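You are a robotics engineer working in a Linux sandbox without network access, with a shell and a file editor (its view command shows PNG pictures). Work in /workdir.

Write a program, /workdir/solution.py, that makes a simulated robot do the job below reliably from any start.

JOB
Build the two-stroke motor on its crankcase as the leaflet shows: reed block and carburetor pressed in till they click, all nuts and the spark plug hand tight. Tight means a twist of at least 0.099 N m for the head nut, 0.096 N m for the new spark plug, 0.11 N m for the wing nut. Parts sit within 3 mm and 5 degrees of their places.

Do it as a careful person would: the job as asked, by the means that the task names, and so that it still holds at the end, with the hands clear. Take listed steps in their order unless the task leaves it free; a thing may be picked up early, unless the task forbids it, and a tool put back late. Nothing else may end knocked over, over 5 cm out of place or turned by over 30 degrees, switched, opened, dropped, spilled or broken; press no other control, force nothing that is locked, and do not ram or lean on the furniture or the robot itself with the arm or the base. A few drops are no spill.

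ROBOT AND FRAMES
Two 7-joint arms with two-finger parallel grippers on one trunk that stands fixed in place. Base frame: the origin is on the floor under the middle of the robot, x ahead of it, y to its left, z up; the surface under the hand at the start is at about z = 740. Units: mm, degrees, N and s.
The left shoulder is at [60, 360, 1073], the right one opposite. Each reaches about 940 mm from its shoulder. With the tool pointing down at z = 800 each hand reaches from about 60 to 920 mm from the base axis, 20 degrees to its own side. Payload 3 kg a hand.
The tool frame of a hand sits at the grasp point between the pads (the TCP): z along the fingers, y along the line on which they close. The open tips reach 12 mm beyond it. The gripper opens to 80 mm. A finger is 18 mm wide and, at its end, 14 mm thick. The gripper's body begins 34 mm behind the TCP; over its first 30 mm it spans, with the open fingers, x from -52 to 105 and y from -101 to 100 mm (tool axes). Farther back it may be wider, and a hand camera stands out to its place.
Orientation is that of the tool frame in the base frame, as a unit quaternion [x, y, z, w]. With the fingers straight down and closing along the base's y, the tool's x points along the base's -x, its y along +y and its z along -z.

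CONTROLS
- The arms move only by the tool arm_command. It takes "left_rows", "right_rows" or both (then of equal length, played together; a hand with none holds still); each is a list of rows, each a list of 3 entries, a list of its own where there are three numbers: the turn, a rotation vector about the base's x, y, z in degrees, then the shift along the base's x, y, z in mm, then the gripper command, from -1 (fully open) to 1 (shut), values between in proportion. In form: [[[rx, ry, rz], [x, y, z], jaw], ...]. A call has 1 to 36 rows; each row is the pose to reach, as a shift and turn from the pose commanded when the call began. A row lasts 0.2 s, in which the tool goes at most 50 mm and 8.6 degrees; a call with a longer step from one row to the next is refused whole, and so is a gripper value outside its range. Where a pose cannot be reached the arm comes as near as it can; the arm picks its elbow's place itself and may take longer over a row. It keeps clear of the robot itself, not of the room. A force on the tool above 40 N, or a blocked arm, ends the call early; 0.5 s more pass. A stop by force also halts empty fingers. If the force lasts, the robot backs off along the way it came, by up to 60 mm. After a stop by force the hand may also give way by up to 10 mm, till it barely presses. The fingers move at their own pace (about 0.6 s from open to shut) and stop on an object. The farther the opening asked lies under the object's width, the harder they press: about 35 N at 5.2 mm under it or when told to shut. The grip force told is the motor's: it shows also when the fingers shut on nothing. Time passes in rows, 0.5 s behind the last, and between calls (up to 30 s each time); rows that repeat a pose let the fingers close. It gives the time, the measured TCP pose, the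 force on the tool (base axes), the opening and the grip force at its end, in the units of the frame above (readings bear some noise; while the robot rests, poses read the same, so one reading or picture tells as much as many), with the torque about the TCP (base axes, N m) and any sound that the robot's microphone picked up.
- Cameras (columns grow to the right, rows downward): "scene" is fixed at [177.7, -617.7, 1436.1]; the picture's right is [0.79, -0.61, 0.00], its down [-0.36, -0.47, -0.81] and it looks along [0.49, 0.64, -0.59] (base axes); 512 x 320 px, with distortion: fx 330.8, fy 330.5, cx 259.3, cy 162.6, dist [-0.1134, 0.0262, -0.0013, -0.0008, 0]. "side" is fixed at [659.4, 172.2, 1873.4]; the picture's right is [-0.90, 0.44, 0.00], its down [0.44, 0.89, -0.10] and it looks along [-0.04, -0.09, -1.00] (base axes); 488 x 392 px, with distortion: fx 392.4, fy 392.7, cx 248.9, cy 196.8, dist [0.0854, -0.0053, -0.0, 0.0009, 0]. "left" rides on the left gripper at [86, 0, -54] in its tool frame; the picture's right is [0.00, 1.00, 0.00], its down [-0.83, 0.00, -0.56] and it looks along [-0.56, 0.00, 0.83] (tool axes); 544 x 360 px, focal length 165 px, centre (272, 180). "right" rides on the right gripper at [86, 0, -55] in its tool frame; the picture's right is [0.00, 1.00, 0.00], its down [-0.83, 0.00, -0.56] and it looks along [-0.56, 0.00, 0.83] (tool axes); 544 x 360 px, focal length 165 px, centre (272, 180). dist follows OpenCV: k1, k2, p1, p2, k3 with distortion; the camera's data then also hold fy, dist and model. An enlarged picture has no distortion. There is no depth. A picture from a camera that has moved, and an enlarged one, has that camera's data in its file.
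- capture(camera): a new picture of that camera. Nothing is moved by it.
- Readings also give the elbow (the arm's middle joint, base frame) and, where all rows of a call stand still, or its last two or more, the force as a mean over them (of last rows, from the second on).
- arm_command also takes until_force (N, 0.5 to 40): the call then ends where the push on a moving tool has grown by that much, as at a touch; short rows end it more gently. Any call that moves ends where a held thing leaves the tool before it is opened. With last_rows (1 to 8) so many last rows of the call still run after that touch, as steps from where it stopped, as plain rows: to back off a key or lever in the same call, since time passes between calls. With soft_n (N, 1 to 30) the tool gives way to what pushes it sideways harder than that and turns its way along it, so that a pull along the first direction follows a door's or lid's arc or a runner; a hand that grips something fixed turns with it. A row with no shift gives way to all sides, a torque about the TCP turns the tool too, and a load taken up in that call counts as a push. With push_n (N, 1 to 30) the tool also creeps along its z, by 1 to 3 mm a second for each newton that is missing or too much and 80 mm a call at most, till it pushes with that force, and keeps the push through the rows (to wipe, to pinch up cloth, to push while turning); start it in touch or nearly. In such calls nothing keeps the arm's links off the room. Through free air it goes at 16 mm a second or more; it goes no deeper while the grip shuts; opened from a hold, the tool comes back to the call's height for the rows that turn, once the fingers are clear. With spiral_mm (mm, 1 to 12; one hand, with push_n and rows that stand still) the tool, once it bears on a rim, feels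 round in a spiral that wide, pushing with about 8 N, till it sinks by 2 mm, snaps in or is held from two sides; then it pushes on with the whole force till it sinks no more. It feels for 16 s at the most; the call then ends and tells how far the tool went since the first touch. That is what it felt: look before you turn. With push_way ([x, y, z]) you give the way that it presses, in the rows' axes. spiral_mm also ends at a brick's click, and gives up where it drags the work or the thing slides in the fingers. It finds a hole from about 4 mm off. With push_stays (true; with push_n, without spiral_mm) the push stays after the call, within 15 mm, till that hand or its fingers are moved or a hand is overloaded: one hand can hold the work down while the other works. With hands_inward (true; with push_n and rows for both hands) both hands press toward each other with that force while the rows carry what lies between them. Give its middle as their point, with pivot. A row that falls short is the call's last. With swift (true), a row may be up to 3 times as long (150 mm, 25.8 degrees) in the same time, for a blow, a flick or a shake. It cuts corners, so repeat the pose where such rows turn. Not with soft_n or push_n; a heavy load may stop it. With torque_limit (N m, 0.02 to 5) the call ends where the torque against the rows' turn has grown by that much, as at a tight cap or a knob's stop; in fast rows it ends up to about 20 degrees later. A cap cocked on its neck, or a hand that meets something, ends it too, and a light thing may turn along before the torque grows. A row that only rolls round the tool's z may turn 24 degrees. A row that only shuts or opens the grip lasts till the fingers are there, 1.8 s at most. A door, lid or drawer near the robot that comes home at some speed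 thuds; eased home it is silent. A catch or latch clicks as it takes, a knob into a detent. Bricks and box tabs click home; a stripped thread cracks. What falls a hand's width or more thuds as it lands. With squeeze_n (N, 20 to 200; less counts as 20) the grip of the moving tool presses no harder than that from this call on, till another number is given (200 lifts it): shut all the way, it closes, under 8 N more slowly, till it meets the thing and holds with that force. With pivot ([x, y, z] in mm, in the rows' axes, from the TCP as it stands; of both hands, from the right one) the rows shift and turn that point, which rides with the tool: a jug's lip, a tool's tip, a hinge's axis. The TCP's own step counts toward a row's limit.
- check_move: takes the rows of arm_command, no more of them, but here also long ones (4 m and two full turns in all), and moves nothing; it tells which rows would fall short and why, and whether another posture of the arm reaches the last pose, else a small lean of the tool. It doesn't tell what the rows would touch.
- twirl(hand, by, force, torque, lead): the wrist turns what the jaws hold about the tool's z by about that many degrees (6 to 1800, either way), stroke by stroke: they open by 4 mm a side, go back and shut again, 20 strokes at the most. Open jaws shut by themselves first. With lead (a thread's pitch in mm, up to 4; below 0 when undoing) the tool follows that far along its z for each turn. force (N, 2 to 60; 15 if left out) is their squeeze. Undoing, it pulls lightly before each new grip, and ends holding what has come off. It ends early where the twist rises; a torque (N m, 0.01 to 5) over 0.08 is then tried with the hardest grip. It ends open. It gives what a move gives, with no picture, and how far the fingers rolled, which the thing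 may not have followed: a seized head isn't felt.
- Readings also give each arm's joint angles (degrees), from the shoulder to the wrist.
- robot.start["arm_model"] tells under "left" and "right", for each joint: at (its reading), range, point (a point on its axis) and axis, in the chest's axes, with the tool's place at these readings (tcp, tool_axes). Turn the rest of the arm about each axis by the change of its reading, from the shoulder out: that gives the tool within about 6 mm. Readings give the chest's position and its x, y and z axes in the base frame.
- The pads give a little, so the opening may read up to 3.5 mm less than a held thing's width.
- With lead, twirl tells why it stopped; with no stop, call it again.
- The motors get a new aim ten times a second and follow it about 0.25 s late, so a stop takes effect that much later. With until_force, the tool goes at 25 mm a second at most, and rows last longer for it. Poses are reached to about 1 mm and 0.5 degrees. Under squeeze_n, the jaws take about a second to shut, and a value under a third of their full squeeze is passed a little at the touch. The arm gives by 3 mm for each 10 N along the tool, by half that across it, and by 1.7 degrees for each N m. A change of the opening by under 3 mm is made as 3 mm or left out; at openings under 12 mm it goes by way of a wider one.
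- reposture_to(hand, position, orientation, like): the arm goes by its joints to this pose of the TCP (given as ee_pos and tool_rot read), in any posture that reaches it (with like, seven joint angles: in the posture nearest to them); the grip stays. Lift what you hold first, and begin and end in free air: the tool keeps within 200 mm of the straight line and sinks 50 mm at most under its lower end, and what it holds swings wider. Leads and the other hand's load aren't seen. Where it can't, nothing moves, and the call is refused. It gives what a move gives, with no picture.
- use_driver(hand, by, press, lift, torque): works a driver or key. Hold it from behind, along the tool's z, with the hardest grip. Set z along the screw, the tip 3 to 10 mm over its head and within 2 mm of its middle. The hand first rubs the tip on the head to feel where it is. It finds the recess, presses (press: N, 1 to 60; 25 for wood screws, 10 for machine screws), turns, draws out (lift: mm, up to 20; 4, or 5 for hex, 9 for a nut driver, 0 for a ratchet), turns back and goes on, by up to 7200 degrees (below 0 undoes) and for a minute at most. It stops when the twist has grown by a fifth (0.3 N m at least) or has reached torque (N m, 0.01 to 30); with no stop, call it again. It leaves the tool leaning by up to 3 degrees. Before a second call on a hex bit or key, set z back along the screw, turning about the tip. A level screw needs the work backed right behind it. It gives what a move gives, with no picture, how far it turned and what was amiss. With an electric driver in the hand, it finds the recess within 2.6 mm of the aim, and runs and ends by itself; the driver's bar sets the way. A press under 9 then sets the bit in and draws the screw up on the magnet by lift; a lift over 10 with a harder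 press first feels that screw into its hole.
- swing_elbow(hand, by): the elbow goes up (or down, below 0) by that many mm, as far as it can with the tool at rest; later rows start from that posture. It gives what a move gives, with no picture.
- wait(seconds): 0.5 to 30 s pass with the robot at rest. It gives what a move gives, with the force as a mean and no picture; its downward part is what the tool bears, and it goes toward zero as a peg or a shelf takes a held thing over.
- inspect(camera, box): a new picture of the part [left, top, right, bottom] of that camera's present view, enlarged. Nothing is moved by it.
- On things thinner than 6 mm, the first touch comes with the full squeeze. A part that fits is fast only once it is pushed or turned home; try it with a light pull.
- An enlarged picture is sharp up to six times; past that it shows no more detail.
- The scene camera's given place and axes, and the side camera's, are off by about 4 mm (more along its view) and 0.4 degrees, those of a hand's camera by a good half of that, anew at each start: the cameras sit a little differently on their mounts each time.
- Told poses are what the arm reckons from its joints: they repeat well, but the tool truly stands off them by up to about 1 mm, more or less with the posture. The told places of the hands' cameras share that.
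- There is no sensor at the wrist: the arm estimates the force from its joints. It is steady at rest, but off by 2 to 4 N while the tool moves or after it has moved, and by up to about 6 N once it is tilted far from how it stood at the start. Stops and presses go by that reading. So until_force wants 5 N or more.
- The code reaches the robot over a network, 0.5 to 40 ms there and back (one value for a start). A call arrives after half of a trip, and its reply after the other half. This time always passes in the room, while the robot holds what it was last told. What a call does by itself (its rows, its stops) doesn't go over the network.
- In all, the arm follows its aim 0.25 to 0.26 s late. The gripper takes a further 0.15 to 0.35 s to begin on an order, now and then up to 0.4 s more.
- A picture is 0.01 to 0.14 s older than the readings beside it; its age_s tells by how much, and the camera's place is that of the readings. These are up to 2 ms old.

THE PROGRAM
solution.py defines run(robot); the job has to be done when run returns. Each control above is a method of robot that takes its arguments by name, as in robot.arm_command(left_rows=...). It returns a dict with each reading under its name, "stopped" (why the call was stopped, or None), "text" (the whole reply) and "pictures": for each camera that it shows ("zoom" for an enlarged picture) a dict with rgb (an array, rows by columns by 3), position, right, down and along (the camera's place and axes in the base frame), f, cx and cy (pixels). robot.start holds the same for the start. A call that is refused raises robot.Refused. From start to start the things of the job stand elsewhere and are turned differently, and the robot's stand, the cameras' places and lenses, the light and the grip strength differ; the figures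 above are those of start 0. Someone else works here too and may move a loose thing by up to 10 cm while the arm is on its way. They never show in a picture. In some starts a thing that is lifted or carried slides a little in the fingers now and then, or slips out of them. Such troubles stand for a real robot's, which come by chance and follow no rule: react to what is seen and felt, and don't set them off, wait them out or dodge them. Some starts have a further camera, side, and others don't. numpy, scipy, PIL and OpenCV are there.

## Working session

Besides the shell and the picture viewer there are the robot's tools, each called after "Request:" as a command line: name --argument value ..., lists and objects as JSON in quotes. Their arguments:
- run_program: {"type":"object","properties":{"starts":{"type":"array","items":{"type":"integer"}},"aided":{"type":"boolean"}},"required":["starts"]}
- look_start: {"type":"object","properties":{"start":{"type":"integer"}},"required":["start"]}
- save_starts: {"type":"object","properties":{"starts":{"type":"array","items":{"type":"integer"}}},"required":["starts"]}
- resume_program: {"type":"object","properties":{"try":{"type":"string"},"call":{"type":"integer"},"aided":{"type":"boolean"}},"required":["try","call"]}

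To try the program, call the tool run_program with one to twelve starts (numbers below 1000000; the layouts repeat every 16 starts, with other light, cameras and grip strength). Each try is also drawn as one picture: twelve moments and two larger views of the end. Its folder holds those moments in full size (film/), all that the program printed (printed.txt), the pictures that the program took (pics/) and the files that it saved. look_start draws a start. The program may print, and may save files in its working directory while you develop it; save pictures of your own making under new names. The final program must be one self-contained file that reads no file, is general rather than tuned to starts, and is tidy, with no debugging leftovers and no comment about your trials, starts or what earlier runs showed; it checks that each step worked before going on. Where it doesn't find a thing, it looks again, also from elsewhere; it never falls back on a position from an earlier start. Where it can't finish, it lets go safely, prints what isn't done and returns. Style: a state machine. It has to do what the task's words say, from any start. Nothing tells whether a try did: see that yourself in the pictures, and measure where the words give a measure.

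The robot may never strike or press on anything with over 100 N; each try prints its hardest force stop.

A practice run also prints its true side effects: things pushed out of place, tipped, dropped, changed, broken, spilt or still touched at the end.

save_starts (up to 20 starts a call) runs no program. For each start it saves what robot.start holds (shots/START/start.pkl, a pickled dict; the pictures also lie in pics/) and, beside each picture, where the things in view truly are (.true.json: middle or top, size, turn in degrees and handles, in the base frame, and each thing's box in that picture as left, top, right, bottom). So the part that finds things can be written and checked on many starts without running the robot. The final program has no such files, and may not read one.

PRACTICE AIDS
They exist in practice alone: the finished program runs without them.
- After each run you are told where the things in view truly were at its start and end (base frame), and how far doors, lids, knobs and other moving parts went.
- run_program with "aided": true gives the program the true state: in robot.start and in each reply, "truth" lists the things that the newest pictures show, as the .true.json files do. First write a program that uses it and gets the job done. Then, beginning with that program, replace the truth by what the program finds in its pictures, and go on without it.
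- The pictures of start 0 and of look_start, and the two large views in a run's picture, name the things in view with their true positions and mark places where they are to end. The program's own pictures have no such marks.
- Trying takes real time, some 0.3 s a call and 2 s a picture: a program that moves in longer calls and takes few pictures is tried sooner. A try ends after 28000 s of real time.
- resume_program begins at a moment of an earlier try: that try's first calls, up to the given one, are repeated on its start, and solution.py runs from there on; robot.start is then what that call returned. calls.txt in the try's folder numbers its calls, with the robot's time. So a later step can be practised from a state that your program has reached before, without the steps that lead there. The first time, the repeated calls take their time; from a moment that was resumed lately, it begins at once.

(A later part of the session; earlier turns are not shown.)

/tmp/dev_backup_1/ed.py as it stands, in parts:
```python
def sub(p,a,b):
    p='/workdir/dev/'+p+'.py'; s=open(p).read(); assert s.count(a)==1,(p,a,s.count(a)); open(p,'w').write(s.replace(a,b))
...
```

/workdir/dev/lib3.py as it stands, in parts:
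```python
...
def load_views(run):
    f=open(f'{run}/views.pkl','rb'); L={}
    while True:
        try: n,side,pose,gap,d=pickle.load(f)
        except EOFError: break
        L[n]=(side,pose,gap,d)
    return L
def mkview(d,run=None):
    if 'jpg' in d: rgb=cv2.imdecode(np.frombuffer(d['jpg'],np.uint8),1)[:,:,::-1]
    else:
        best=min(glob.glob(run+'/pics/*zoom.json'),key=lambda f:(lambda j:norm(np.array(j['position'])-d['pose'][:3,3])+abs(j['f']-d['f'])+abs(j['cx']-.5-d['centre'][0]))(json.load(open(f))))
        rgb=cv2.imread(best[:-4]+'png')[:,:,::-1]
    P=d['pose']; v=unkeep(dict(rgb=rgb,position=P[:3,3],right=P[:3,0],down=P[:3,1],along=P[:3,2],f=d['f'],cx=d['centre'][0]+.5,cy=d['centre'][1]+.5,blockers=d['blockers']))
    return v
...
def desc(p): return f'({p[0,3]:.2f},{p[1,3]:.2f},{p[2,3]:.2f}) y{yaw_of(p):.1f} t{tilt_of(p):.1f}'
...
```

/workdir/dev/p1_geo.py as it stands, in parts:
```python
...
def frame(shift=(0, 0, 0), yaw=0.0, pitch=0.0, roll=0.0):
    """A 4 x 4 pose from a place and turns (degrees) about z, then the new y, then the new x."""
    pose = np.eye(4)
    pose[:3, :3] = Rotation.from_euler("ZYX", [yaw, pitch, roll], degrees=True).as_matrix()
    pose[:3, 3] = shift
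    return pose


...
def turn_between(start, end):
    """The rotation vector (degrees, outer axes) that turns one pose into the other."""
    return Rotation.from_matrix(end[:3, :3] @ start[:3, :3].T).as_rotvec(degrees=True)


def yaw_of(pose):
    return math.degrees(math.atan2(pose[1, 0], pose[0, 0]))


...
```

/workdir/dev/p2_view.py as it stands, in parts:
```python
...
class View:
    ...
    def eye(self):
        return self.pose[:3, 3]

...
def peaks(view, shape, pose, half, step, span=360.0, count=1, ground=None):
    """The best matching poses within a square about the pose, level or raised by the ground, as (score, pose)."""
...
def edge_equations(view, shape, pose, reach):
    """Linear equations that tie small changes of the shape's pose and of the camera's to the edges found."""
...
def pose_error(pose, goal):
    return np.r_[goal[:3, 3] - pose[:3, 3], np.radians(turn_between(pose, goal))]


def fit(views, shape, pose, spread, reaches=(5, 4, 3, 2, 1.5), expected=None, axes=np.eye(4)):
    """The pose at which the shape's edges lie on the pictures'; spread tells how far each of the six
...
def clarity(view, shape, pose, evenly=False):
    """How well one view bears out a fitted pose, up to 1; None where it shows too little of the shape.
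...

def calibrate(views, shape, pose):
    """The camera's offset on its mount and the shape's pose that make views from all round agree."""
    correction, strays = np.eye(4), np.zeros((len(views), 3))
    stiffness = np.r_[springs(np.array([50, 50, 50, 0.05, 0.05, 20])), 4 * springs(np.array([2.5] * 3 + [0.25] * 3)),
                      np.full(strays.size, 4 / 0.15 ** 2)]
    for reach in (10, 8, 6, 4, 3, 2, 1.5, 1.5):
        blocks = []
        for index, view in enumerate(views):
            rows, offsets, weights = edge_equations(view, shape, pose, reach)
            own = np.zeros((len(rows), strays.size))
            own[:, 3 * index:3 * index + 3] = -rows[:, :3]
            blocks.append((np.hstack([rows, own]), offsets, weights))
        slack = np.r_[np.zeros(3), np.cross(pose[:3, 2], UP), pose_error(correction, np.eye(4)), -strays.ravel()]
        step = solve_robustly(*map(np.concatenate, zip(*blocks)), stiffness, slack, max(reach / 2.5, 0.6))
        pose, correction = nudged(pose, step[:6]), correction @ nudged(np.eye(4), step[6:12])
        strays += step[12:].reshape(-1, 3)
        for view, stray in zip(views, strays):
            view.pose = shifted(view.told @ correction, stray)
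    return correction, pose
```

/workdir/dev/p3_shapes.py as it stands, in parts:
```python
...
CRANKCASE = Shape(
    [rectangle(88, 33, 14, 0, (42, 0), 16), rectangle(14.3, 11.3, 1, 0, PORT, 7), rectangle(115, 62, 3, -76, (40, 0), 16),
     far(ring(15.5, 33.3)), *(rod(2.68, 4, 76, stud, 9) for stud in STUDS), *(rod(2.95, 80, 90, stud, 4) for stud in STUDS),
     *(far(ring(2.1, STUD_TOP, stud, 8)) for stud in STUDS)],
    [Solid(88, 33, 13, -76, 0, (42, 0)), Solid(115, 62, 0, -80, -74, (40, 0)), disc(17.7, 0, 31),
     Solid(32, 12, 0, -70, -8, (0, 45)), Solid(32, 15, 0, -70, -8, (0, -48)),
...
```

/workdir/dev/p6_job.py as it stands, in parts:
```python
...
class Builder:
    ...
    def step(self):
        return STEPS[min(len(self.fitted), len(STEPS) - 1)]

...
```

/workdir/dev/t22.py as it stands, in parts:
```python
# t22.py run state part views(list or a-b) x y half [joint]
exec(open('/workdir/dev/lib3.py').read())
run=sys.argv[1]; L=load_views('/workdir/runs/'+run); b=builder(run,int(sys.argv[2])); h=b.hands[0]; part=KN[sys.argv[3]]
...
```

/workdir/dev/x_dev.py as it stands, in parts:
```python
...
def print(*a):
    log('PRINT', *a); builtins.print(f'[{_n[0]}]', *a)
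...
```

```bash
cd /workdir; cat dev/ed.py; cp -r dev /tmp/dev_backup_0210; cat > /tmp/e1.py <<'E'
exec(open('/workdir/dev/ed.py').read())
sub('p2_view','''def calibrate(views, shape, pose):
    """The camera's offset on its mount and the shape's pose that make views from all round agree."""
    correction, strays = np.eye(4), np.zeros((len(views), 3))
''','''def calibrate(views, shape, near):
    """The camera's offset on its mount and the shape's pose that make views from all round agree. Each view starts
    from the pose that it shows by itself."""
    shown = [fit([view], shape, peaks(view, shape, near, 20, 2, 12)[0][1], np.array([3, 3, 3, 0.5, 0.5, 3])) for view in views]
    pose = frame(np.median([own[:3, 3] for own in shown], axis=0), np.median([yaw_of(own) for own in shown]))
    correction, strays = np.eye(4), np.zeros((len(views), 3))
''')
sub('p2_view','''            rows, offsets, weights = edge_equations(view, shape, pose, reach)
            own = np.zeros((len(rows), strays.size))
            own[:, 3 * index:3 * index + 3] = -rows[:, :3]
            blocks.append((np.hstack([rows, own]), offsets, weights))
''','''            rows, offsets, weights = edge_equations(view, shape, shown[index], reach)
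            own = np.zeros((len(rows), strays.size))
            own[:, 3 * index:3 * index + 3] = -rows[:, :3]
            blocks.append((np.hstack([rows, own]), offsets + rows[:, :6] @ pose_error(pose, shown[index]), weights))
''')
sub('p2_view','''        strays += step[12:].reshape(-1, 3)
''','''        strays, shown = strays + step[12:].reshape(-1, 3), [pose] * len(views)
''')
E
python /tmp/e1.py; cat > /tmp/t71.py <<'E'
exec(open('/workdir/dev/lib3.py').read())
new=calibrate
src=open('/tmp/dev_backup_0210/p2_view.py').read(); exec(src[src.index('def calibrate('):]); old=calibrate
import time
for run in sys.argv[1:]:
    L=load_views(run); ns=sorted(L)[:12]; s=int(run.split('start')[1])
    for side in('left','right'):
        ds=[L[n][3] for n in ns if L[n][0]==side]
        if len(ds)!=6: continue
        p0=frame((733.6,(-120 if s%16==5 else 80)-8,820),-90.3)
        vs=[mkview(d) for d in ds]; c0,q0=old(vs,CRANKCASE,peaks(vs[0],CRANKCASE,p0,14,2,12)[0][1]); k0=[clarity(v,CRANKCASE,q0) or 0 for v in vs]
        t=time.time(); vs=[mkview(d) for d in ds]; c1,q1=new(vs,CRANKCASE,p0); k1=[clarity(v,CRANKCASE,q1) or 0 for v in vs]
        print(run[-12:],side[0],'old',round(min(k0),2),'new',round(min(k1),2),desc(q1),'d',(q1-q0)[:3,3],'corr',c1[:3,3],turn_between(np.eye(4),c1),round(time.time()-t,1),flush=True)
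E
(python /tmp/t71.py runs/066_* > /tmp/o1.txt &  python /tmp/t71.py runs/058_* > /tmp/o2.txt; wait; cat /tmp/o1.txt /tmp/o2.txt)
```

```text
def sub(p,a,b):
    p='/workdir/dev/'+p+'.py'; s=open(p).read(); assert s.count(a)==1,(p,a,s.count(a)); open(p,'w').write(s.replace(a,b))
def cut(p,a,b,new):
    """replace from the start of a up to (not including) b"""
    p='/workdir/dev/'+p+'.py'; s=open(p).read(); assert s.count(a)==1,(p,a,s.count(a)); i=s.index(a); j=s.index(b,i+1) if b else len(s); open(p,'w').write(s[:i]+new+s[j:])
066_start112 l old 0.68 new 0.68 (734.39,80.06,820.11) y-90.1 t0.1 d [-0.01 -0.    0.01] corr [ 1.25 -1.3  -0.22] [ 0.18 -0.06 -0.02] 1.1
066_start112 r old 0.37 new 0.37 (734.58,80.44,820.43) y-89.6 t0.0 d [-0.   -0.    0.01] corr [ 1.89 -0.85 -3.12] [-0.33  0.18 -0.19] 1.1
066_start114 l old 0.68 new 0.69 (734.74,79.68,818.99) y-89.9 t0.1 d [-0.    0.01  0.05] corr [-3.24  1.83 -0.04] [ 0.23  0.11 -0.06] 1.3
066_start114 r old 0.63 new 0.63 (735.05,80.81,820.02) y-90.0 t0.0 d [0. 0. 0.] corr [ 1.17 -1.15  0.28] [ 0.18 -0.1  -0.1 ] 1.5
066_start115 l old 0.67 new 0.67 (735.40,79.06,819.41) y-89.9 t0.0 d [-0.  0. -0.] corr [0.46 0.21 1.29] [-0.18 -0.06  0.05] 1.6
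066_start115 r old 0.65 new 0.65 (735.19,80.02,819.38) y-89.7 t0.0 d [ 0. -0. -0.] corr [-0.94 -1.29  2.06] [-0.12  0.2  -0.09] 1.6
066_start119 l old 0.66 new 0.66 (735.28,80.57,819.61) y-90.0 t0.1 d [0. 0. 0.] corr [-1.95 -0.12  0.59] [-0.13  0.09  0.08] 1.3
066_start119 r old 0.65 new 0.65 (735.65,79.43,819.82) y-90.1 t0.1 d [ 0. -0. -0.] corr [0.28 0.8  3.32] [ 0.27 -0.14  0.04] 1.6
066_start120 l old 0.68 new 0.68 (734.56,81.46,819.80) y-89.8 t0.0 d [0. 0. 0.] corr [ 1.64 -0.49 -4.36] [-0.14  0.09  0.12] 1.3
066_start120 r old 0.66 new 0.66 (734.21,80.73,819.16) y-89.7 t0.1 d [ 0.  0. -0.] corr [-1.01 -0.39  0.74] [ 0.28  0.17 -0.13] 1.3
066_start122 l old 0.69 new 0.69 (734.37,79.46,820.83) y-89.9 t0.1 d [ 0. -0.  0.] corr [1.78 2.95 5.49] [ 0.04 -0.07  0.02] 1.2
066_start122 r old 0.63 new 0.63 (734.96,80.15,820.61) y-90.2 t0.1 d [ 0.   -0.01 -0.  ] corr [ 0.39 -2.17 -0.49] [-0.18 -0.28  0.06] 1.2
066_start123 l old 0.04 new 0.68 (734.96,80.02,820.31) y-89.7 t0.1 d [1.57 2.31 0.18] corr [4.45 1.05 1.09] [-0.08  0.28 -0.07] 1.3
066_start126 l old 0.69 new 0.7 (734.61,81.65,819.66) y-90.0 t0.1 d [-0.01  0.01  0.05] corr [-4.11  1.15  0.35] [ 0.19 -0.04  0.06] 1.6
066_start126 r old 0.63 new 0.63 (733.96,81.67,819.17) y-90.0 t0.0 d [ 0. -0.  0.] corr [-0.08 -0.98  0.41] [ 0.09 -0.2  -0.1 ] 1.3
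058_start200 l old 0.66 new 0.66 (735.57,80.99,821.32) y-90.1 t0.1 d [-0.    0.    0.01] corr [ 0.67 -0.81  1.8 ] [ 0.04 -0.05 -0.11] 1.1
058_start200 r old 0.58 new 0.58 (735.60,80.25,820.06) y-90.1 t0.0 d [-0. -0. -0.] corr [1.7  0.18 3.78] [0.03 0.01 0.07] 1.1
058_start201 l old 0.68 new 0.68 (734.30,77.93,819.64) y-90.1 t0.1 d [-0. -0.  0.] corr [-0.8  -0.4   1.27] [-0.04 -0.04  0.06] 1.3
058_start201 r old 0.63 new 0.63 (735.20,79.56,819.62) y-89.9 t0.1 d [ 0.01 -0.   -0.  ] corr [-2.13 -2.4   1.91] [-0.16 -0.02 -0.04] 1.5
058_start202 l old 0.68 new 0.68 (734.13,80.56,820.27) y-89.9 t0.1 d [-0. -0. -0.] corr [-0.79 -0.81  0.11] [-0.18  0.04 -0.01] 1.6
058_start202 r old 0.64 new 0.64 (733.84,80.91,818.76) y-89.7 t0.0 d [-0. -0. -0.] corr [-2.8  -1.11  4.46] [-0.08  0.17 -0.15] 1.6
058_start203 l old 0.67 new 0.67 (736.32,80.83,819.56) y-89.9 t0.0 d [ 0.  0. -0.] corr [1.81 1.47 3.13] [-0.11  0.01  0.02] 1.3
058_start203 r old 0.64 new 0.64 (734.92,80.72,819.37) y-89.9 t0.0 d [ 0.01 -0.   -0.  ] corr [ 1.   -0.19 -2.45] [ 0.05 -0.03 -0.01] 1.6
058_start204 l old 0.66 new 0.66 (735.72,80.95,819.92) y-89.9 t0.1 d [-0.   -0.   -0.01] corr [ 2.04  1.61 -1.08] [-0.05 -0.07 -0.03] 1.3
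058_start204 r old 0.61 new 0.61 (735.52,80.69,819.51) y-90.0 t0.0 d [-0.  0.  0.] corr [-0.69 -0.04 -1.45] [ 0.14 -0.03 -0.05] 1.3
058_start205 l old 0.67 new 0.67 (734.55,81.00,820.24) y-90.1 t0.1 d [ 0.  0. -0.] corr [-2.5   1.64  4.5 ] [-0.03  0.18 -0.11] 1.2
058_start205 r old 0.65 new 0.65 (735.64,79.69,819.51) y-89.9 t0.0 d [ 0.   -0.01 -0.01] corr [ 0.71 -0.65  1.81] [-0.08 -0.25 -0.  ] 1.2
058_start206 l old 0.66 new 0.66 (734.78,79.23,820.05) y-90.1 t0.0 d [ 0.   -0.   -0.01] corr [1.35 0.32 1.26] [ 0.06 -0.08 -0.06] 1.5
058_start206 r old 0.62 new 0.62 (735.52,79.96,819.89) y-90.1 t0.0 d [-0.   -0.    0.01] corr [-2.48  1.11 -1.24] [ 0.29 -0.06 -0.09] 1.6
058_start207 l old 0.65 new 0.65 (734.92,80.97,820.21) y-89.9 t0.1 d [ 0. -0.  0.] corr [ 1.81  1.95 -0.67] [-0.02 -0.04 -0.03] 1.5
058_start207 r old 0.63 new 0.63 (734.89,80.70,819.97) y-89.9 t0.1 d [-0. -0.  0.] corr [ 1.12 -1.5   4.21] [-0.27  0.09  0.04] 1.0
```

```bash
cd /workdir; for r in runs/066_*; do echo == $r; grep -E "FORK|DOWN|CARB |PRINT" $r/log.txt | sed -e 's/rolled/r/; s/drift \[[^]]*\]//; s/F \[[^]]*\]//' | cut -c1-200; done
```

```text
== runs/066_start112
[57] SET_DOWN reed block 0
[206] RUN_DOWN wing nut 5
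[310] DOWN 2161.924230518863 ['snap', 'snap', 'pop', 'pop', 'snap', 'snap']
[319] FORK T 0.16 turned 53.6 total 2216 [] r 65.0  off [-0.28 -0.13] ff 4.3 gap 5.9  stopped in row 29 (right hand): the torque grew by the amount asked; the commanded pose is now the measured on
[330] FORK T 0.22 turned 12.1 total 2228 [] r 25.1  off [-0.24  0.24] ff 8.3 gap 6.6  stopped in row 12 (right hand): the torque grew by the amount asked; the commanded pose is now the measured on
[341] FORK T 0.28 turned 4.1 total 2232 [] r 20.9  off [-0.08 -0.  ] ff 15.1 gap 7.3  stopped in row 10 (right hand): the torque grew by the amount asked; the commanded pose is now the measured on
[351] FORK T 0.34 turned 7.0 total 2239 [] r 24.2  off [-0.08  0.1 ] ff 0.0 gap 18.9  stopped in row 11 (right hand): the torque grew by the amount asked; the commanded pose is now the measured on
[363] FORK T 0.42 turned 22.7 total 2261 [] r 24.1  off [ 0.08 -0.18] ff 0.1 gap 9.4  stopped in row 11 (right hand): the torque grew by the amount asked; the commanded pose is now the measured on
[375] FORK T 0.5 turned 11.1 total 2273 ['pop'] r 45.6  off [0.39 0.13] ff 18.8 gap 11.5  stopped in row 20 (right hand): the torque grew by the amount asked; the commanded pose is now the measured on
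[385] CARB -5.0 [-0.01 -0.08 -2.88] 0.41
[388] CARB -3.7 [-0.01 -0.11 -2.33] 0.55
== runs/066_start114
[64] PRINT reed block: it doesn't find its way in
[75] PRINT reed block: it doesn't find its way in
[128] PRINT filter dish: it isn't between the fingers
[226] SET_DOWN wing nut 5
[252] RUN_DOWN wing nut 5
[359] DOWN 2176.0590966361224 ['snap', 'snap', 'pop', 'snap']
[374] FORK T 0.16 turned 41.3 total 2217 [] r 59.6  off [ 0.31 -0.  ] ff 0.1 gap 9.8  stopped in row 25 (right hand): the torque grew by the amount asked; the commanded pose is now the measured on
[385] FORK T 0.22 turned 17.5 total 2235 [] r 24.1  off [0.02 0.08] ff 0.0 gap 9.4  stopped in row 11 (right hand): the torque grew by the amount asked; the commanded pose is now the measured on
[394] FORK T 0.28 turned 34.0 total 2269 [] r 53.9  off [ 0.24 -0.1 ] ff 4.4 gap 9.4  None
[403] FORK T 0.28 turned 41.2 total 2310 [] r 53.9  off [-0.19  0.03] ff 7.6 gap 6.7  None
[412] FORK T 0.28 turned 13.4 total 2323 [] r 23.2  off [0.03 0.03] ff 0.1 gap 8.9  stopped in row 10 (right hand): the torque grew by the amount asked; the commanded pose is now the measured on
[423] FORK T 0.34 turned 34.4 total 2358 [] r 53.7  off [-0.05 -0.07] ff 11.8 gap 8.4  None
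[432] FORK T 0.34 turned 10.2 total 2368 [] r 25.0  off [0.26 0.06] ff 0.1 gap 8.6  stopped in row 12 (right hand): the torque grew by the amount asked; the commanded pose is now the measured on
[442] FORK T 0.42 turned 7.6 total 2376 [] r 22.2  off [-0.19 -0.02] ff 9.1 gap 7.4  stopped in row 10 (right hand): the torque grew by the amount asked; the commanded pose is now the measured on
[451] FORK T 0.5 turned -39.4 total 2336 [] r 54.3  off [-0.09  0.17] ff 0.1 gap 9.6  None
[461] FORK T 0.5 turned 117.0 total 2453 [] r 18.3  off [ 0.27 -0.04] ff 17.3 gap 10.1  stopped in row 10 (right hand): the torque grew by the amount asked; the commanded pose is now the measured on
[463] CARB -0.2 [-0.   -0.07 -0.15] 0.58
== runs/066_start115
[176] RUN_DOWN wing nut 5
[282] DOWN 2162.764608216711 ['snap', 'snap', 'pop', 'snap']
[291] FORK T 0.16 turned 63.0 total 2226 [] r 73.0  off [-0.15  0.14] ff 0.1 gap 9.8  None
[303] FORK T 0.16 turned -0.0 total 2226 [] r 3.0  off [-0.27 -0.22] ff 0.0 gap 9.8  stopped in row 3 (right hand): the torque grew by the amount asked; the commanded pose is now the measured one
[312] FORK T 0.22 turned 0.0 total 2226 [] r 16.7  off [-0.04 -0.2 ] ff 0.1 gap 9.8  stopped in row 8 (right hand): the torque grew by the amount asked; the commanded pose is now the measured one
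[321] FORK T 0.28 turned 37.7 total 2263 [] r 53.8  off [-0.09  0.14] ff 0.0 gap 9.4  None
[330] FORK T 0.28 turned 43.9 total 2307 [] r 53.7  off [ 0.05 -0.07] ff 0.0 gap 9.0  None
[339] FORK T 0.28 turned 128.0 total 2435 [] r 45.1  off [ 0.29 -0.05] ff 7.4 gap 6.6  stopped in row 20 (right hand): the torque grew by the amount asked; the commanded pose is now the measured on
[352] FORK T 0.34 turned 36.7 total 2472 [] r 53.2  off [-0.26  0.15] ff 16.1 gap 8.2  None
[362] FORK T 0.34 turned -0.1 total 2472 [] r 11.9  off [ 0.14 -0.3 ] ff 0.0 gap 8.2  stopped in row 6 (right hand): the torque grew by the amount asked; the commanded pose is now the measured one
[371] FORK T 0.42 turned 8.0 total 2480 [] r 26.0  off [0.26 0.17] ff 12.3 gap 8.2  stopped in row 12 (right hand): the torque grew by the amount asked; the commanded pose is now the measured on
[380] FORK T 0.5 turned 27.4 total 2507 [] r 29.0  off [ 0.03 -0.24] ff 0.1 gap 9.0  stopped in row 13 (right hand): the torque grew by the amount asked; the commanded pose is now the measured on
[382] CARB 0.5 [ 0.   -0.05 -0.22] 0.56
== runs/066_start119
[79] SET_DOWN carburetor 1
[188] RUN_DOWN wing nut 5
[293] DOWN 2162.380225328857 ['snap', 'snap', 'pop', 'snap']
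[302] FORK T 0.16 turned 41.1 total 2203 [] r 72.8  off [-0.   0.1] ff 3.1 gap 9.0  None
[314] FORK T 0.16 turned -0.1 total 2203 [] r 2.8  off [0.24 0.13] ff 0.1 gap 8.2  stopped in row 3 (right hand): the torque grew by the amount asked; the commanded pose is now the measured one
[325] FORK T 0.22 turned -0.2 total 2203 [] r 6.5  off [0.18 0.01] ff 0.0 gap 8.2  stopped in row 3 (right hand): the torque grew by the amount asked; the commanded pose is now the measured one
[335] FORK T 0.28 turned 35.5 total 2239 [] r 53.9  off [-0.26 -0.21] ff 4.0 gap 9.4  None
[346] FORK T 0.28 turned 0.1 total 2239 [] r 5.8  off [-0.11 -0.  ] ff 0.0 gap 8.2  stopped in row 4 (right hand): the torque grew by the amount asked; the commanded pose is now the measured one
[355] FORK T 0.34 turned 41.9 total 2281 [] r 53.8  off [ 0.18 -0.05] ff 6.9 gap 6.2  None
[364] FORK T 0.34 turned 35.2 total 2316 ['pop'] r 53.7  off [-0.38  0.03] ff 8.7 gap 8.6  None
[374] CARB -1.4 [-0.   -0.07  0.29] 0.58
[390] FORK T 0.34 turned 21.3 total 2337 ['pop', 'snap'] r 38.1  off [0.06 0.18] ff 10.2 gap 7.4  stopped in row 17 (right hand): the torque grew by the amount asked; the commanded pose is now the mea
[399] FORK T 0.42 turned 23.9 total 2361 [] r 42.7  off [-0.35  0.09] ff 11.6 gap 8.2  stopped in row 19 (right hand): the torque grew by the amount asked; the commanded pose is now the measured on
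[408] FORK T 0.5 turned 39.9 total 2401 [] r 52.9  off [-0.14 -0.08] ff 0.0 gap 8.6  stopped in row 22 (right hand): the torque grew by the amount asked; the commanded pose is now the measured on
[410] CARB -1.8 [-0.   -0.07  0.15] 0.6
== runs/066_start120
[64] PRINT reed block: the arm fell short
[188] RUN_DOWN wing nut 5
[301] DOWN 2161.0957624604175 ['snap', 'snap', 'pop', 'snap']
[315] FORK T 0.16 turned 54.0 total 2215 [] r 73.0  off [0.18 0.21] ff 3.1 gap 9.3  None
[328] FORK T 0.16 turned 67.0 total 2282 [] r 72.9  off [-0.16 -0.05] ff 0.1 gap 8.7  None
[337] FORK T 0.16 turned 61.7 total 2344 [] r 73.1  off [ 0.08 -0.01] ff 0.2 gap 9.7  None
[346] FORK T 0.16 turned 11.9 total 2356 [] r 27.6  off [-0.02  0.03] ff 9.0 gap 7.4  stopped in row 13 (right hand): the torque grew by the amount asked; the commanded pose is now the measured on
[355] FORK T 0.22 turned 26.3 total 2382 [] r 44.1  off [-0.03 -0.2 ] ff 11.4 gap 8.0  stopped in row 20 (right hand): the torque grew by the amount asked; the commanded pose is now the measured on
[365] FORK T 0.28 turned 10.4 total 2392 [] r 27.4  off [-0.25 -0.04] ff 13.3 gap 8.4  stopped in row 13 (right hand): the torque grew by the amount asked; the commanded pose is now the measured on
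[374] FORK T 0.34 turned 7.0 total 2399 [] r 24.2  off [0.05 0.06] ff 11.8 gap 8.0  stopped in row 11 (right hand): the torque grew by the amount asked; the commanded pose is now the measured on
[384] FORK T 0.42 turned 16.2 total 2415 [] r 53.5  off [-0.06 -0.22] ff 16.8 gap 10.4  None
[395] FORK T 0.42 turned -0.0 total 2415 [] r 24.0  off [ 0.27 -0.23] ff 17.3 gap 10.1  stopped in row 12 (right hand): the torque grew by the amount asked; the commanded pose is now the measured on
[404] FORK T 0.5 turned 0.1 total 2416 [] r 24.5  off [0.07 0.11] ff 18.4 gap 10.3  stopped in row 13 (right hand): the torque grew by the amount asked; the commanded pose is now the measured on
[406] CARB -0.7 [-0.   -0.09 -0.58] 0.59
== runs/066_start122
[177] RUN_DOWN wing nut 5
[284] DOWN 2175.7487104040556 ['snap', 'snap', 'pop', 'snap']
[293] FORK T 0.16 turned 52.9 total 2229 [] r 72.7  off [-0.21  0.02] ff 3.3 gap 9.4  None
[306] FORK T 0.16 turned 50.3 total 2279 [] r 73.0  off [ 0.02 -0.26] ff 0.1 gap 8.1  None
[318] FORK T 0.16 turned 57.6 total 2337 [] r 66.2  off [-0.15 -0.05] ff 0.1 gap 15.7  stopped in row 29 (right hand): the torque grew by the amount asked; the commanded pose is now the measured on
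[329] FORK T 0.22 turned 26.0 total 2362 [] r 43.7  off [ 0.25 -0.12] ff 10.9 gap 8.3  stopped in row 19 (right hand): the torque grew by the amount asked; the commanded pose is now the measured on
[340] FORK T 0.28 turned 8.8 total 2371 [] r 23.3  off [-0.06  0.15] ff 11.9 gap 7.0  stopped in row 11 (right hand): the torque grew by the amount asked; the commanded pose is now the measured on
[349] FORK T 0.34 turned 13.3 total 2385 [] r 49.4  off [ 0.18 -0.15] ff 16.0 gap 10.6  stopped in row 22 (right hand): the torque grew by the amount asked; the commanded pose is now the measured on
[361] FORK T 0.42 turned 30.0 total 2415 [] r 38.9  off [-0.13 -0.24] ff 0.1 gap 8.3  stopped in row 17 (right hand): the torque grew by the amount asked; the commanded pose is now the measured on
[374] FORK T 0.5 turned -0.1 total 2414 [] r 25.3  off [-0.01  0.3 ] ff 21.7 gap 10.5  stopped in row 12 (right hand): the torque grew by the amount asked; the commanded pose is now the measured on
[376] CARB -2.0 [-0.   -0.07  0.08] 0.59
== runs/066_start123
[13] PRINT reed block: the crankcase isn't where it seemed to be
[13] PRINT Not done: reed block, carburetor, filter dish, pleated filter, filter cover, wing nut, base gasket, cylinder, head gasket, cylinder head, washer, washer, washer, washer, head nut, head nut,
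== runs/066_start126
[171] RUN_DOWN wing nut 5
[192] PRINT wing nut: stopped in row 4 (right hand): the force on the tool changed by as much as was asked; the commanded pose now lies on the row's line, as far along as the tool got
[198] RUN_DOWN wing nut 5
[295] DOWN 2176.096004857733 ['snap', 'snap', 'pop', 'snap']
[304] FORK T 0.16 turned -0.2 total 2176 [] r 11.1  off [ 0.08 -0.32] ff 0.0 gap 9.5  stopped in row 6 (right hand): the torque grew by the amount asked; the commanded pose is now the measured one
[313] FORK T 0.22 turned 34.6 total 2210 [] r 53.6  off [-0.13 -0.15] ff 3.5 gap 9.0  None
[324] FORK T 0.22 turned 46.8 total 2257 [] r 54.0  off [0.2  0.06] ff 0.0 gap 8.1  None
[333] FORK T 0.22 turned 17.7 total 2275 [] r 22.7  off [ 0.09 -0.19] ff 4.2 gap 4.2  stopped in row 11 (right hand): the torque grew by the amount asked; the commanded pose is now the measured on
[342] FORK T 0.28 turned 37.2 total 2312 [] r 53.8  off [-0.07  0.02] ff 9.1 gap 7.8  None
[351] FORK T 0.28 turned 14.2 total 2326 [] r 25.9  off [-0.23  0.07] ff 8.3 gap 6.2  stopped in row 13 (right hand): the torque grew by the amount asked; the commanded pose is now the measured on
[361] FORK T 0.34 turned 35.7 total 2362 [] r 53.5  off [ 0.12 -0.29] ff 14.4 gap 8.7  None
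[370] FORK T 0.34 turned 115.4 total 2477 [] r 29.8  off [0.04 0.2 ] ff 15.4 gap 9.5  stopped in row 14 (right hand): the torque grew by the amount asked; the commanded pose is now the measured on
[389] FORK T 0.42 turned 18.3 total 2496 ['snap'] r 25.3  off [-0.2  -0.14] ff 30.1 gap 4.2  stopped in row 12 (right hand): the torque grew by the amount asked; the commanded pose is now the measured
[400] FORK T 0.5 turned -11.6 total 2484 [] r 24.0  off [-0.02 -0.01] ff 17.3 gap 10.1  stopped in row 11 (right hand): the torque grew by the amount asked; the commanded pose is now the measured on
[402] CARB 0.0 [-0.   -0.08 -1.41] 0.56
```

```bash
cd /workdir; awk -F'[][]' '$2>=164 && $2<=204' runs/066_start126/log.txt | cut -c1-260 | grep -v "^\[[0-9]*\]     arm_c r 1  " 
```

```text
[164]     arm_c r 3  [735.1, -20.3, 949.3] F [-0.5, 0.0, -0.3] M [-0.05, -0.01, 0.03] gap 29.7 32.9 t 264.1 q [23, 6, -5] 
[165]   fit 41 study_hold WING_NUT (733.97,-20.25,932.84) y90.0 t0.3 moved [-0.17  0.03  0.13  0.33  0.09  0.35] [0.54]
[165]   NOTE held [ 0.59  0.18 16.22] slid [ 0.17  0.03 -0.13] [-0.32  0.08 -0.35] 0.54
[166]     arm_c r 2  [735.1, -20.2, 944.5] F [-0.4, -0.1, 0.6] M [-0.02, -0.09, -0.01] gap 29.7 32.9 t 265.1 q [23, 6, -5] 
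[167]     arm_c r 6 {'until_force': 6} [735.2, -20.3, 940.7] F [0.0, 0.9, 1.4] M [-0.02, 0.06, 0.26] gap 29.7 33.2 t 266.9 q [23, 6, -5] 
[167]   NOTE first down to 8.38 False
[167]   NOTE down to 8.38 of 7.78
[167] RELEASE wing nut 5
[169]     arm_c r 4  [735.2, -20.6, 975.7] F [0.1, 0.3, -1.9] M [-0.09, -0.01, 0.01] gap 42.8 0.1 t 269.3 q [23, 6, -4] 
[169] VERIFY wing nut 5
[171]   fit 42 seen_on_guide WING_NUT (734.50,-20.27,920.05) y4.0 t0.1 moved [-0.01 -0.01  3.94  0.06  0.02  2.12] [0.32]
[171]   NOTE verify [-0.01  0.01  3.94] [  0.03   0.06 -85.97] 0.32
[171] TRUTH ('head nut', [608.0, -102.0, 746.0], -83.0, 0, [740.0, 752.0]) ('head nut', [666.0, -150.0, 746.0], -41.0, 0, [740.0, 752.0]) ('head nut', [631.0, -226.0, 746.0], -47.0, 0, [740.0, 752.0]) ('head nut', [665.0, -286.0, 746.0], -68.0, 0, [740.0, 752.
[171] RUN_DOWN wing nut 5
[172]     arm_c r 3  [734.7, -20.3, 956.0] F [-0.2, -0.5, 1.0] M [-0.18, -0.15, -0.04] gap 79.8 0.0 t 271.8 q [23, 6, -4] 
[173]     arm_c r 1 {'squeeze_n': 200} [734.7, -19.9, 955.0] F [-0.4, -0.1, 0.4] M [-0.04, -0.17, 0.16] gap 8.1 0.0 t 273.1 q [23, 6, -4] 
[174]   fit 43 wing_nut WING_NUT (733.37,-20.42,921.27) y-89.8 t0.0 moved [-0.14 -0.15  0.15 -0.   -0.    0.15] [0.49]
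[174]   NOTE wing nut [-1.14 -0.15  5.15] -89.85 0.49
[175]     arm_c r 12  [735.0, -20.3, 954.5] F [-1.4, -0.7, -0.4] M [0.03, -0.36, 0.07] gap 8.1 0.0 t 276.1 q [14, 20, -16] 
[177]     arm_c r 4 {'until_force': 6} [734.5, -20.1, 944.2] F [0.3, -0.6, 1.0] M [0.14, -0.03, 0.18] gap 8.1 0.0 t 278.1 q [14, 20, -16] 
[178]     arm_c r 15  [734.7, -20.7, 944.0] F [-1.3, 1.0, 1.1] M [0.01, -0.1, -0.03] gap 8.4 1.0 t 281.6 q [26, 0, 0] 
[179]     arm_c r 2  [734.4, -20.6, 956.3] F [-0.8, 0.1, -0.8] M [0.02, -0.12, -0.07] gap 8.1 0.0 t 282.5 q [26, 0, 0] 
[180]   fit 44 wing_nut WING_NUT (733.47,-19.90,921.14) y-13.2 t0.0 moved [-0.04 -0.13  0.25 -0.    0.   -1.07] [0.48]
[180]   NOTE wing nut [-1.04  0.37  5.02] -13.24 0.48
[180]   NOTE turned by 103.39 lag -2.97
[181]     arm_c r 21  [733.9, -20.0, 954.9] F [0.6, 0.2, -0.5] M [0.06, 0.02, 0.09] gap 8.1 0.1 t 287.3 q [10, 26, -21] 
[182]     arm_c r 4  [734.7, -20.6, 955.6] F [0.6, 0.1, -0.4] M [0.03, -0.09, -0.02] gap 8.1 0.0 t 288.6 q [7, 31, -24] 
[184]     arm_c r 4 {'until_force': 6} [734.4, -20.6, 944.0] F [-1.2, 0.8, -0.4] M [0.05, -0.2, 0.29] gap 8.1 0.1 t 290.6 q [7, 31, -25] 
[185]     arm_c r 22  [734.6, -20.6, 943.8] F [1.2, -0.4, -0.9] M [-0.03, 0.02, 0.04] gap 8.4 0.8 t 295.6 q [25, 2, -2] 
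[186]     arm_c r 3  [734.9, -20.3, 943.7] F [-1.7, -1.5, 0.0] M [0.11, 0.0, 0.2] gap 8.4 1.3 t 296.7 q [27, -1, 1] 
[187]     arm_c r 2  [734.7, -20.2, 955.6] F [0.0, 0.0, -1.4] M [0.26, 0.02, -0.03] gap 8.1 0.1 t 297.6 q [27, -1, 1] 
[188]   fit 45 wing_nut WING_NUT (733.38,-19.98,920.59) y-0.3 t0.0 moved [-0.13 -0.21  0.1  -0.   -0.   -0.33] [0.38]
[188]   NOTE wing nut [-1.13  0.29  4.48] -0.33 0.38
[188]   NOTE turned by 167.09 lag 9.94
[189]     arm_c r 22  [734.4, -20.0, 954.6] F [0.0, -0.7, 0.3] M [0.1, 0.01, -0.05] gap 8.1 0.1 t 302.6 q [10, 26, -20] 
[190]     arm_c r 5  [734.7, -20.0, 954.5] F [0.1, -0.7, -0.3] M [0.09, 0.09, -0.04] gap 8.1 0.1 t 304.2 q [7, 32, -25] 
[192]     arm_c r 4 {'until_force': 6} [734.9, -19.9, 950.7] F [0.4, 0.0, 1.5] M [-0.01, 0.02, 0.0] gap 8.1 0.0 t 306.2 q [7, 32, -25] stopped in row 4 (right hand): the force on the tool changed by as much as was asked; the commanded pose now lies on the row'
[192] PRINT wing nut: stopped in row 4 (right hand): the force on the tool changed by as much as was asked; the commanded pose now lies on the row's line, as far along as the tool got
[192] RECOVER wing nut 5
[193] TRUTH ('head nut', [608.0, -102.0, 746.0], -83.0, 0, [740.0, 752.0]) ('head nut', [666.0, -150.0, 746.0], -41.0, 0, [740.0, 752.0]) ('head nut', [631.0, -226.0, 746.0], -47.0, 0, [740.0, 752.0]) ('head nut', [665.0, -286.0, 746.0], -68.0, 0, [740.0, 752.
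[194] TRUTH ('head nut', [608.0, -102.0, 746.0], -83.0, 0, [740.0, 752.0]) ('head nut', [666.0, -150.0, 746.0], -41.0, 0, [740.0, 752.0]) ('head nut', [631.0, -226.0, 746.0], -47.0, 0, [740.0, 752.0]) ('head nut', [665.0, -286.0, 746.0], -68.0, 0, [740.0, 752.
[196]     arm_c r 4  [734.5, -20.1, 1000.1] F [-0.4, 0.0, -1.1] M [0.05, 0.04, -0.22] gap 43.1 0.0 t 308.7 q [7, 32, -24] 
[196] VERIFY wing nut 5
[198]   fit 46 seen_on_guide WING_NUT (734.52,-20.25,920.06) y-3.9 t0.1 moved [ 0.01  0.02  3.95  0.04  0.03 -5.82] [0.39]
[198]   NOTE verify [ 0.02 -0.01  3.95] [  0.01   0.05 -93.9 ] 0.39
[198] TRUTH ('head nut', [608.0, -102.0, 746.0], -83.0, 0, [740.0, 752.0]) ('head nut', [666.0, -150.0, 746.0], -41.0, 0, [740.0, 752.0]) ('head nut', [631.0, -226.0, 746.0], -47.0, 0, [740.0, 752.0]) ('head nut', [665.0, -286.0, 746.0], -68.0, 0, [740.0, 752.
[198] RUN_DOWN wing nut 5
[199]     arm_c r 22  [734.8, -20.7, 998.4] F [-1.7, 0.3, -0.2] M [0.02, -0.2, 0.1] gap 80.1 0.1 t 315.0 q [23, 6, -4] 
[200]     arm_c r 3  [734.3, -19.9, 955.8] F [-0.4, 0.6, -0.1] M [0.03, -0.07, 0.01] gap 80.1 0.1 t 316.1 q [24, 4, -3] 
[201]     arm_c r 1 {'squeeze_n': 200} [734.1, -20.2, 954.3] F [-0.4, -0.2, -0.7] M [0.02, -0.01, 0.08] gap 9.2 0.1 t 317.4 q [24, 4, -3] 
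[202]   fit 47 wing_nut WING_NUT (733.77,-20.49,920.56) y-15.1 t0.0 moved [-0.24  0.28  0.05  0.    0.   -0.49] [0.44]
[202]   NOTE wing nut [-0.74 -0.22  4.45] -15.08 0.44
[203]     arm_c r 21  [733.8, -20.2, 954.5] F [0.8, 0.6, -0.2] M [-0.23, 0.06, 0.03] gap 9.2 0.0 t 322.2 q [8, 30, -24] 
```

```bash
cd /workdir; awk -F'[][]' '$2>=44 && $2<=90' runs/066_start114/log.txt | cut -c1-250; echo; awk -F'[][]' '$2>=56 && $2<=68' runs/066_start120/log.txt | cut -c1-250
```

```text
[44]     arm_c l 11  [390.1, 330.2, 1113.0] F [0.6, -2.4, -1.3] M [0.16, -0.19, -0.32] gap 79.9 0.3 t 98.1 q [-49, 42, 34] 
[45]     arm_c r 16  [900.1, -230.6, 867.9] F [-1.2, 0.3, -1.1] M [0.04, -0.14, -0.29] gap 79.9 0.1 t 102.0 q [4, 6, 5] 
[46]   fit 1 approach REED (900.30,-230.13,768.47) y55.9 t0.0 moved [-2.35 -1.34  2.45 -0.    0.   -1.34] [0.67]
[46] GRIP reed block 0
[47]     arm_c r 1  [899.1, -231.1, 865.7] F [-0.5, -1.5, -0.6] M [0.15, -0.05, -0.13] gap 43.0 0.1 t 103.1 q [4, 6, 5] 
[48]     arm_c r 2  [900.1, -230.1, 829.1] F [-0.7, -0.8, 0.0] M [0.2, 0.04, -0.08] gap 43.0 0.2 t 104.1 q [4, 6, 4] 
[49]     arm_c r 9 {'until_force': 10} [899.9, -230.3, 793.7] F [-0.9, 0.1, -0.2] M [0.26, -0.08, -0.04] gap 43.0 0.1 t 106.4 q [4, 6, 4] 
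[50]   fit 2 grip REED (895.43,-232.20,768.67) y55.3 t0.0 moved [-4.87 -2.08  0.2   0.    0.   -0.68] [0.28]
[51]     arm_c r 1 {'until_force': 8} [896.2, -231.3, 793.6] F [-0.3, -1.4, -1.5] M [0.31, -0.07, -0.02] gap 43.0 0.1 t 107.2 q [4, 7, 4] 
[52]   fit 3 grip REED (893.08,-234.41,768.71) y55.8 t0.0 moved [-2.35 -2.2   0.04  0.    0.    0.51] [0.31]
[53]     arm_c r 1 {'squeeze_n': 20} [896.3, -232.1, 794.4] F [-0.7, 0.0, 2.2] M [0.14, -0.08, -0.05] gap 22.3 15.5 t 109.0 q [4, 7, 4] 
[53]   NOTE before [14.1  -1.44 20.91] plan [10.64 -0.   22.82]
[54]     arm_c r 5  [896.5, -232.7, 819.1] F [-0.4, -0.1, -2.4] M [0.2, 0.15, -0.13] gap 21.1 17.3 t 110.5 q [4, 7, 5] 
[55]   fit 4 study_hold FLANGE (895.40,-238.15,796.31) y50.1 t8.0 moved [ 2.79 -3.47  1.92 -5.26 -6.35 -5.57] [0.36]
[55]   NOTE held [12.39 -4.34 19.58] slid [-1.71 -4.34 -1.33] [ 9.16 -3.42  1.86] 0.36
[55] CARRY reed block 0
[56]     arm_c r 9  [734.9, -16.2, 897.9] F [-0.6, -1.2, -1.8] M [0.47, 0.05, -0.19] gap 21.1 16.8 t 113.0 q [5, 25, 4] 
[57]   fit 5 study_hold FLANGE (734.99,-22.44,875.45) y89.1 t4.4 moved [ 0.23 -1.6   0.84 -1.49 -4.14 -0.81] [0.52]
[57]   NOTE held [13.3  -5.09 18.19] slid [ 0.91 -0.75 -1.39] [ 4.35 -0.45 -0.93] 0.52
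[57] INSERT reed block 0
[58]   fit 6 register ? (735.19,81.05,819.98) y-90.1 t0.0 moved [-0.04 -0.16 -0.04  0.   -0.   -0.02] [0.72]
[59]     arm_c r 3  [736.6, -15.8, 870.2] F [-1.0, -1.6, -1.6] M [0.46, 0.14, -0.32] gap 27.8 20.9 t 114.9 q [4, 25, 6] 
[60]   fit 7 study_hold FLANGE (731.48,-23.24,847.23) y95.8 t6.8 moved [-3.46 -1.9  -0.26 -0.73  6.83  5.82] [0.64]
[60]   NOTE held [16.49 -2.79 17.74] slid [ 3.19  2.3  -0.45] [-7.39  4.52 -2.47] 0.64
[61]     arm_c r 2  [738.6, -14.7, 867.6] F [0.2, -1.1, 1.9] M [0.39, 0.0, -0.13] gap 28.1 22.1 t 116.0 q [5, 24, 6] 
[62]     arm_c r 12 {'until_force': 6} [738.8, -14.7, 867.7] F [-0.4, -0.8, 1.2] M [0.35, -0.03, -0.16] gap 28.1 22.0 t 117.5 q [5, 24, 6] stopped in row 4 (right hand): the force on the tool changed by as much as was asked; the commanded pose now li
[62]   NOTE first down to 24.53 True
[63]     arm_c r 2 {'push_n': 9, 'spiral_mm': 4, 'push_way': [-0.0, -0.0, -1.0]} [741.6, -17.2, 865.9] F [-2.4, -1.2, 6.8] M [0.27, 0.22, -0.25] gap 28.1 22.4 t 134.6 q [5, 24, 6] the right tool went since the first touch: [2.7, -2.6, -1.6]
[63]   NOTE spiral to 22.71 [ 3.28 -2.86]
[64]     arm_c r 8 {'until_force': 9} [741.0, -17.6, 870.4] F [-0.9, -1.5, -2.4] M [0.38, 0.01, -0.29] gap 28.1 21.6 t 136.7 q [5, 24, 6] 
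[64] PRINT reed block: it doesn't find its way in
[64] RECOVER reed block 0
[65] TRUTH
[66] TRUTH
[66] CARRY reed block 0
[67]     arm_c r 3  [739.1, -14.0, 897.7] F [-0.3, -2.2, -1.2] M [0.31, 0.04, -0.32] gap 28.1 22.0 t 137.9 q [5, 25, 6] 
[68]   fit 8 study_hold FLANGE (736.20,-19.98,876.15) y91.4 t3.7 moved [ 0.44  0.9   1.39  2.98 -2.12  1.61] [0.54]
[68]   NOTE held [14.99 -2.59 16.92] slid [-1.49  0.2  -0.82] [-0.48 -3.45 -1.97] 0.54
[68] INSERT reed block 0
[69]   fit 9 register ? (735.13,80.78,819.93) y-90.1 t0.0 moved [-0.06 -0.27 -0.05  0.   -0.   -0.02] [0.84]
[70]     arm_c r 3  [738.4, -14.0, 868.4] F [-0.7, -0.8, -0.9] M [0.1, -0.07, -0.15] gap 28.1 21.8 t 139.2 q [8, 22, 4] 
[71]   fit 10 study_hold FLANGE (734.49,-21.19,847.12) y90.2 t0.2 moved [-0.08 -0.19  0.03  0.    0.2   0.07] [0.61]
[71]   NOTE held [15.17 -2.62 16.82] slid [ 0.17 -0.02 -0.1 ] [-0.18  0.11  0.01] 0.61
[72]     arm_c r 2  [739.5, -14.0, 866.8] F [-1.1, -1.0, 3.0] M [0.04, -0.1, -0.11] gap 28.1 21.7 t 140.2 q [8, 22, 4] 
[73]     arm_c r 15 {'until_force': 6} [739.6, -14.2, 866.8] F [-0.1, -1.3, 1.4] M [0.03, -0.05, -0.09] gap 28.1 21.5 t 141.7 q [8, 22, 4] stopped in row 5 (right hand): the force on the tool changed by as much as was asked; the commanded pose now li
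[73]   NOTE first down to 25.5 True
[74]     arm_c r 2 {'push_n': 9, 'spiral_mm': 4, 'push_way': [-0.0, -0.0, -1.0]} [744.1, -16.5, 864.8] F [-1.1, 1.3, 6.4] M [0.4, 0.01, -0.29] gap 28.1 21.6 t 158.8 q [7, 22, 4] the right tool went since the first touch: [4.7, -2.0, -1.7]
[74]   NOTE spiral to 23.45 [ 5.33 -2.21]
[75]     arm_c r 8 {'until_force': 9} [743.3, -18.5, 868.3] F [-0.1, -1.2, -1.2] M [0.27, -0.07, -0.35] gap 28.1 22.3 t 160.9 q [7, 22, 4] 
[75] PRINT reed block: it doesn't find its way in
[75] RECOVER reed block 0
[76] TRUTH
[77] TRUTH
[77] CARRY reed block 0
[78]     arm_c r 3  [739.2, -14.1, 896.3] F [-1.0, -0.6, -1.0] M [0.26, 0.0, -0.17] gap 28.1 21.8 t 162.2 q [7, 22, 4] 
[79]   fit 11 study_hold FLANGE (735.86,-18.23,874.75) y92.4 t3.6 moved [ 0.57  3.   -0.64 -0.21  3.76  2.77] [0.63]
[79]   NOTE held [12.79 -1.61 18.57] slid [-2.38  1.01  1.75] [-3.82  2.41 -1.22] 0.63
[79] INSERT reed block 0
[80]   fit 12 register ? (735.23,80.64,819.91) y-90.1 t0.0 moved [ 0.1  -0.15 -0.03  0.   -0.    0.02] [0.84]
[81]     arm_c r 3  [737.0, -18.1, 870.8] F [-0.7, -1.2, -1.3] M [0.35, 0.08, -0.21] gap 28.1 21.5 t 163.4 q [8, 21, 4] 
[82]   fit 13 study_hold FLANGE (735.37,-16.28,846.84) y94.1 t5.5 moved [ 0.84  5.68 -1.8   4.31  3.1   4.54] [0.71]
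[82]   NOTE held [ 8.84  0.75 22.45] slid [-3.94  2.36  3.88] [-6.43 -1.61 -2.2 ] 0.71
[83]     arm_c r 2  [735.4, -21.0, 867.7] F [-1.7, -1.2, -0.7] M [0.36, 0.03, -0.25] gap 28.1 22.1 t 164.5 q [14, 13, 0] 
[84]     arm_c r 12 {'until_force': 6} [735.0, -21.1, 858.1] F [-1.7, -0.2, -1.7] M [0.11, -0.09, -0.25] gap 28.1 22.0 t 167.4 q [14, 13, 0] 
[84]   NOTE first down to 14.11 False
[85]     arm_c r 9 {'until_force': 10} [734.6, -21.6, 855.3] F [-1.9, -0.6, -1.8] M [0.03, -0.05, -0.26] gap 28.1 21.9 t 169.1 q [14, 13, -1] stopped in row 6 (right hand): the force on the tool changed by as much as was asked; the commanded pose now
[85]   NOTE down to 11.31 of 0.0
[86]     arm_c r 31 {'until_force': 25} [733.7, -22.8, 851.1] F [-5.7, -1.9, -0.4] M [0.06, -0.02, -0.26] gap 28.1 21.8 t 174.8 q [14, 14, 0] stopped in row 26 (right hand): the force on the tool changed by as much as was asked; the commanded pose no
[86] RELEASE reed block 0
[87]     arm_c r 1  [733.7, -22.8, 851.1] F [-1.3, 0.0, -1.6] M [0.1, -0.12, -0.33] gap 43.2 0.0 t 176.3 q [14, 14, 0] 
[88]     arm_c r 6  [734.8, -22.2, 905.2] F [-0.1, -0.8, -1.5] M [0.1, -0.15, -0.31] gap 43.2 0.0 t 178.0 q [14, 14, 0] 
[88] VERIFY reed block 0
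[89]     arm_c r 1  [734.8, -22.2, 905.2] F [-0.3, -0.6, -1.5] M [0.08, -0.17, -0.32] gap 79.9 0.0 t 179.1 q [14, 14, 0] 
[90]   fit 14 seen_on_guide REED (735.28,-21.28,820.95) y89.7 t0.6 moved [ 0.15  0.08  1.1  -0.44  0.44 -0.26] [0.65]
[90]   NOTE verify [ 0.08 -0.15  1.1 ] [-0.44  0.44 -0.26] 0.65
[90] TRUTH
[90] PRESS_HOME reed block 0

[56]   fit 5 register ? (734.38,80.24,819.14) y-89.7 t0.1 moved [ 0.04 -0.17 -0.01  0.    0.    0.01] [0.85]
[57]     arm_c r 3  [736.1, -20.8, 864.8] F [0.2, 1.7, 0.5] M [-0.19, 0.07, 0.02] gap 27.7 21.5 t 114.8 q [25, 4, -12] 
[58]   fit 6 study_hold FLANGE (735.22,-21.03,847.57) y-93.4 t4.2 moved [-0.    0.42  0.75 -0.12  4.39 -3.68] [0]
[58]   NOTE held [-2.69  1.48 16.9 ] slid [-0.27 -0.21 -0.79] [-4.35 -1.92  3.2 ] 0.6
[59]     arm_c r 2  [734.4, -21.5, 859.3] F [0.1, 0.2, -0.2] M [0.09, 0.08, 0.25] gap 28.1 22.5 t 115.8 q [26, 3, -15] 
[60]     arm_c r 12 {'until_force': 6} [734.2, -21.4, 854.5] F [0.6, 2.0, 0.9] M [-0.07, 0.34, 0.15] gap 28.1 22.4 t 118.5 q [26, 3, -15] stopped in row 10 (right hand): the force on the tool changed by as much as was asked; the commanded pose now li
[60]   NOTE first down to 18.07 True
[61]     arm_c r 9 {'until_force': 10} [734.2, -21.3, 854.1] F [0.0, 1.2, -0.1] M [-0.04, 0.17, 0.14] gap 28.1 22.2 t 119.8 q [26, 4, -15] stopped in row 4 (right hand): the force on the tool changed by as much as was asked; the commanded pose now li
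[61]   NOTE down to 17.67 of 1.04
[62]     arm_c r 31 {'until_force': 25} [733.7, -22.3, 843.7] F [-5.8, -2.3, 18.0] M [-0.35, 0.53, 0.46] gap 28.1 22.6 t 126.5 q [26, 4, -16] 
[62] RELEASE reed block 0
[63]     arm_c r 1  [733.5, -22.2, 844.1] F [1.4, 1.7, -0.5] M [-0.12, 0.15, 0.09] gap 43.1 0.0 t 128.5 q [26, 4, -16] 
[64]     arm_c r 6  [732.8, -22.7, 885.4] F [1.8, 2.6, -0.6] M [-0.25, 0.19, -0.09] gap 43.1 0.1 t 130.2 q [25, 4, -15] 
[64] PRINT reed block: the arm fell short
[64] RECOVER reed block 0
[65] TRUTH
[66] TRUTH
[67]     arm_c r 1  [732.9, -22.5, 885.3] F [1.7, 2.6, -0.4] M [-0.25, 0.17, -0.08] gap 43.1 0.0 t 131.0 q [25, 4, -15] 
[68]     arm_c r 4  [732.9, -22.6, 935.0] F [1.2, 2.2, 0.3] M [-0.15, 0.17, -0.09] gap 43.1 0.1 t 132.3 q [25, 5, -15] 
[68] VERIFY reed block 0
```

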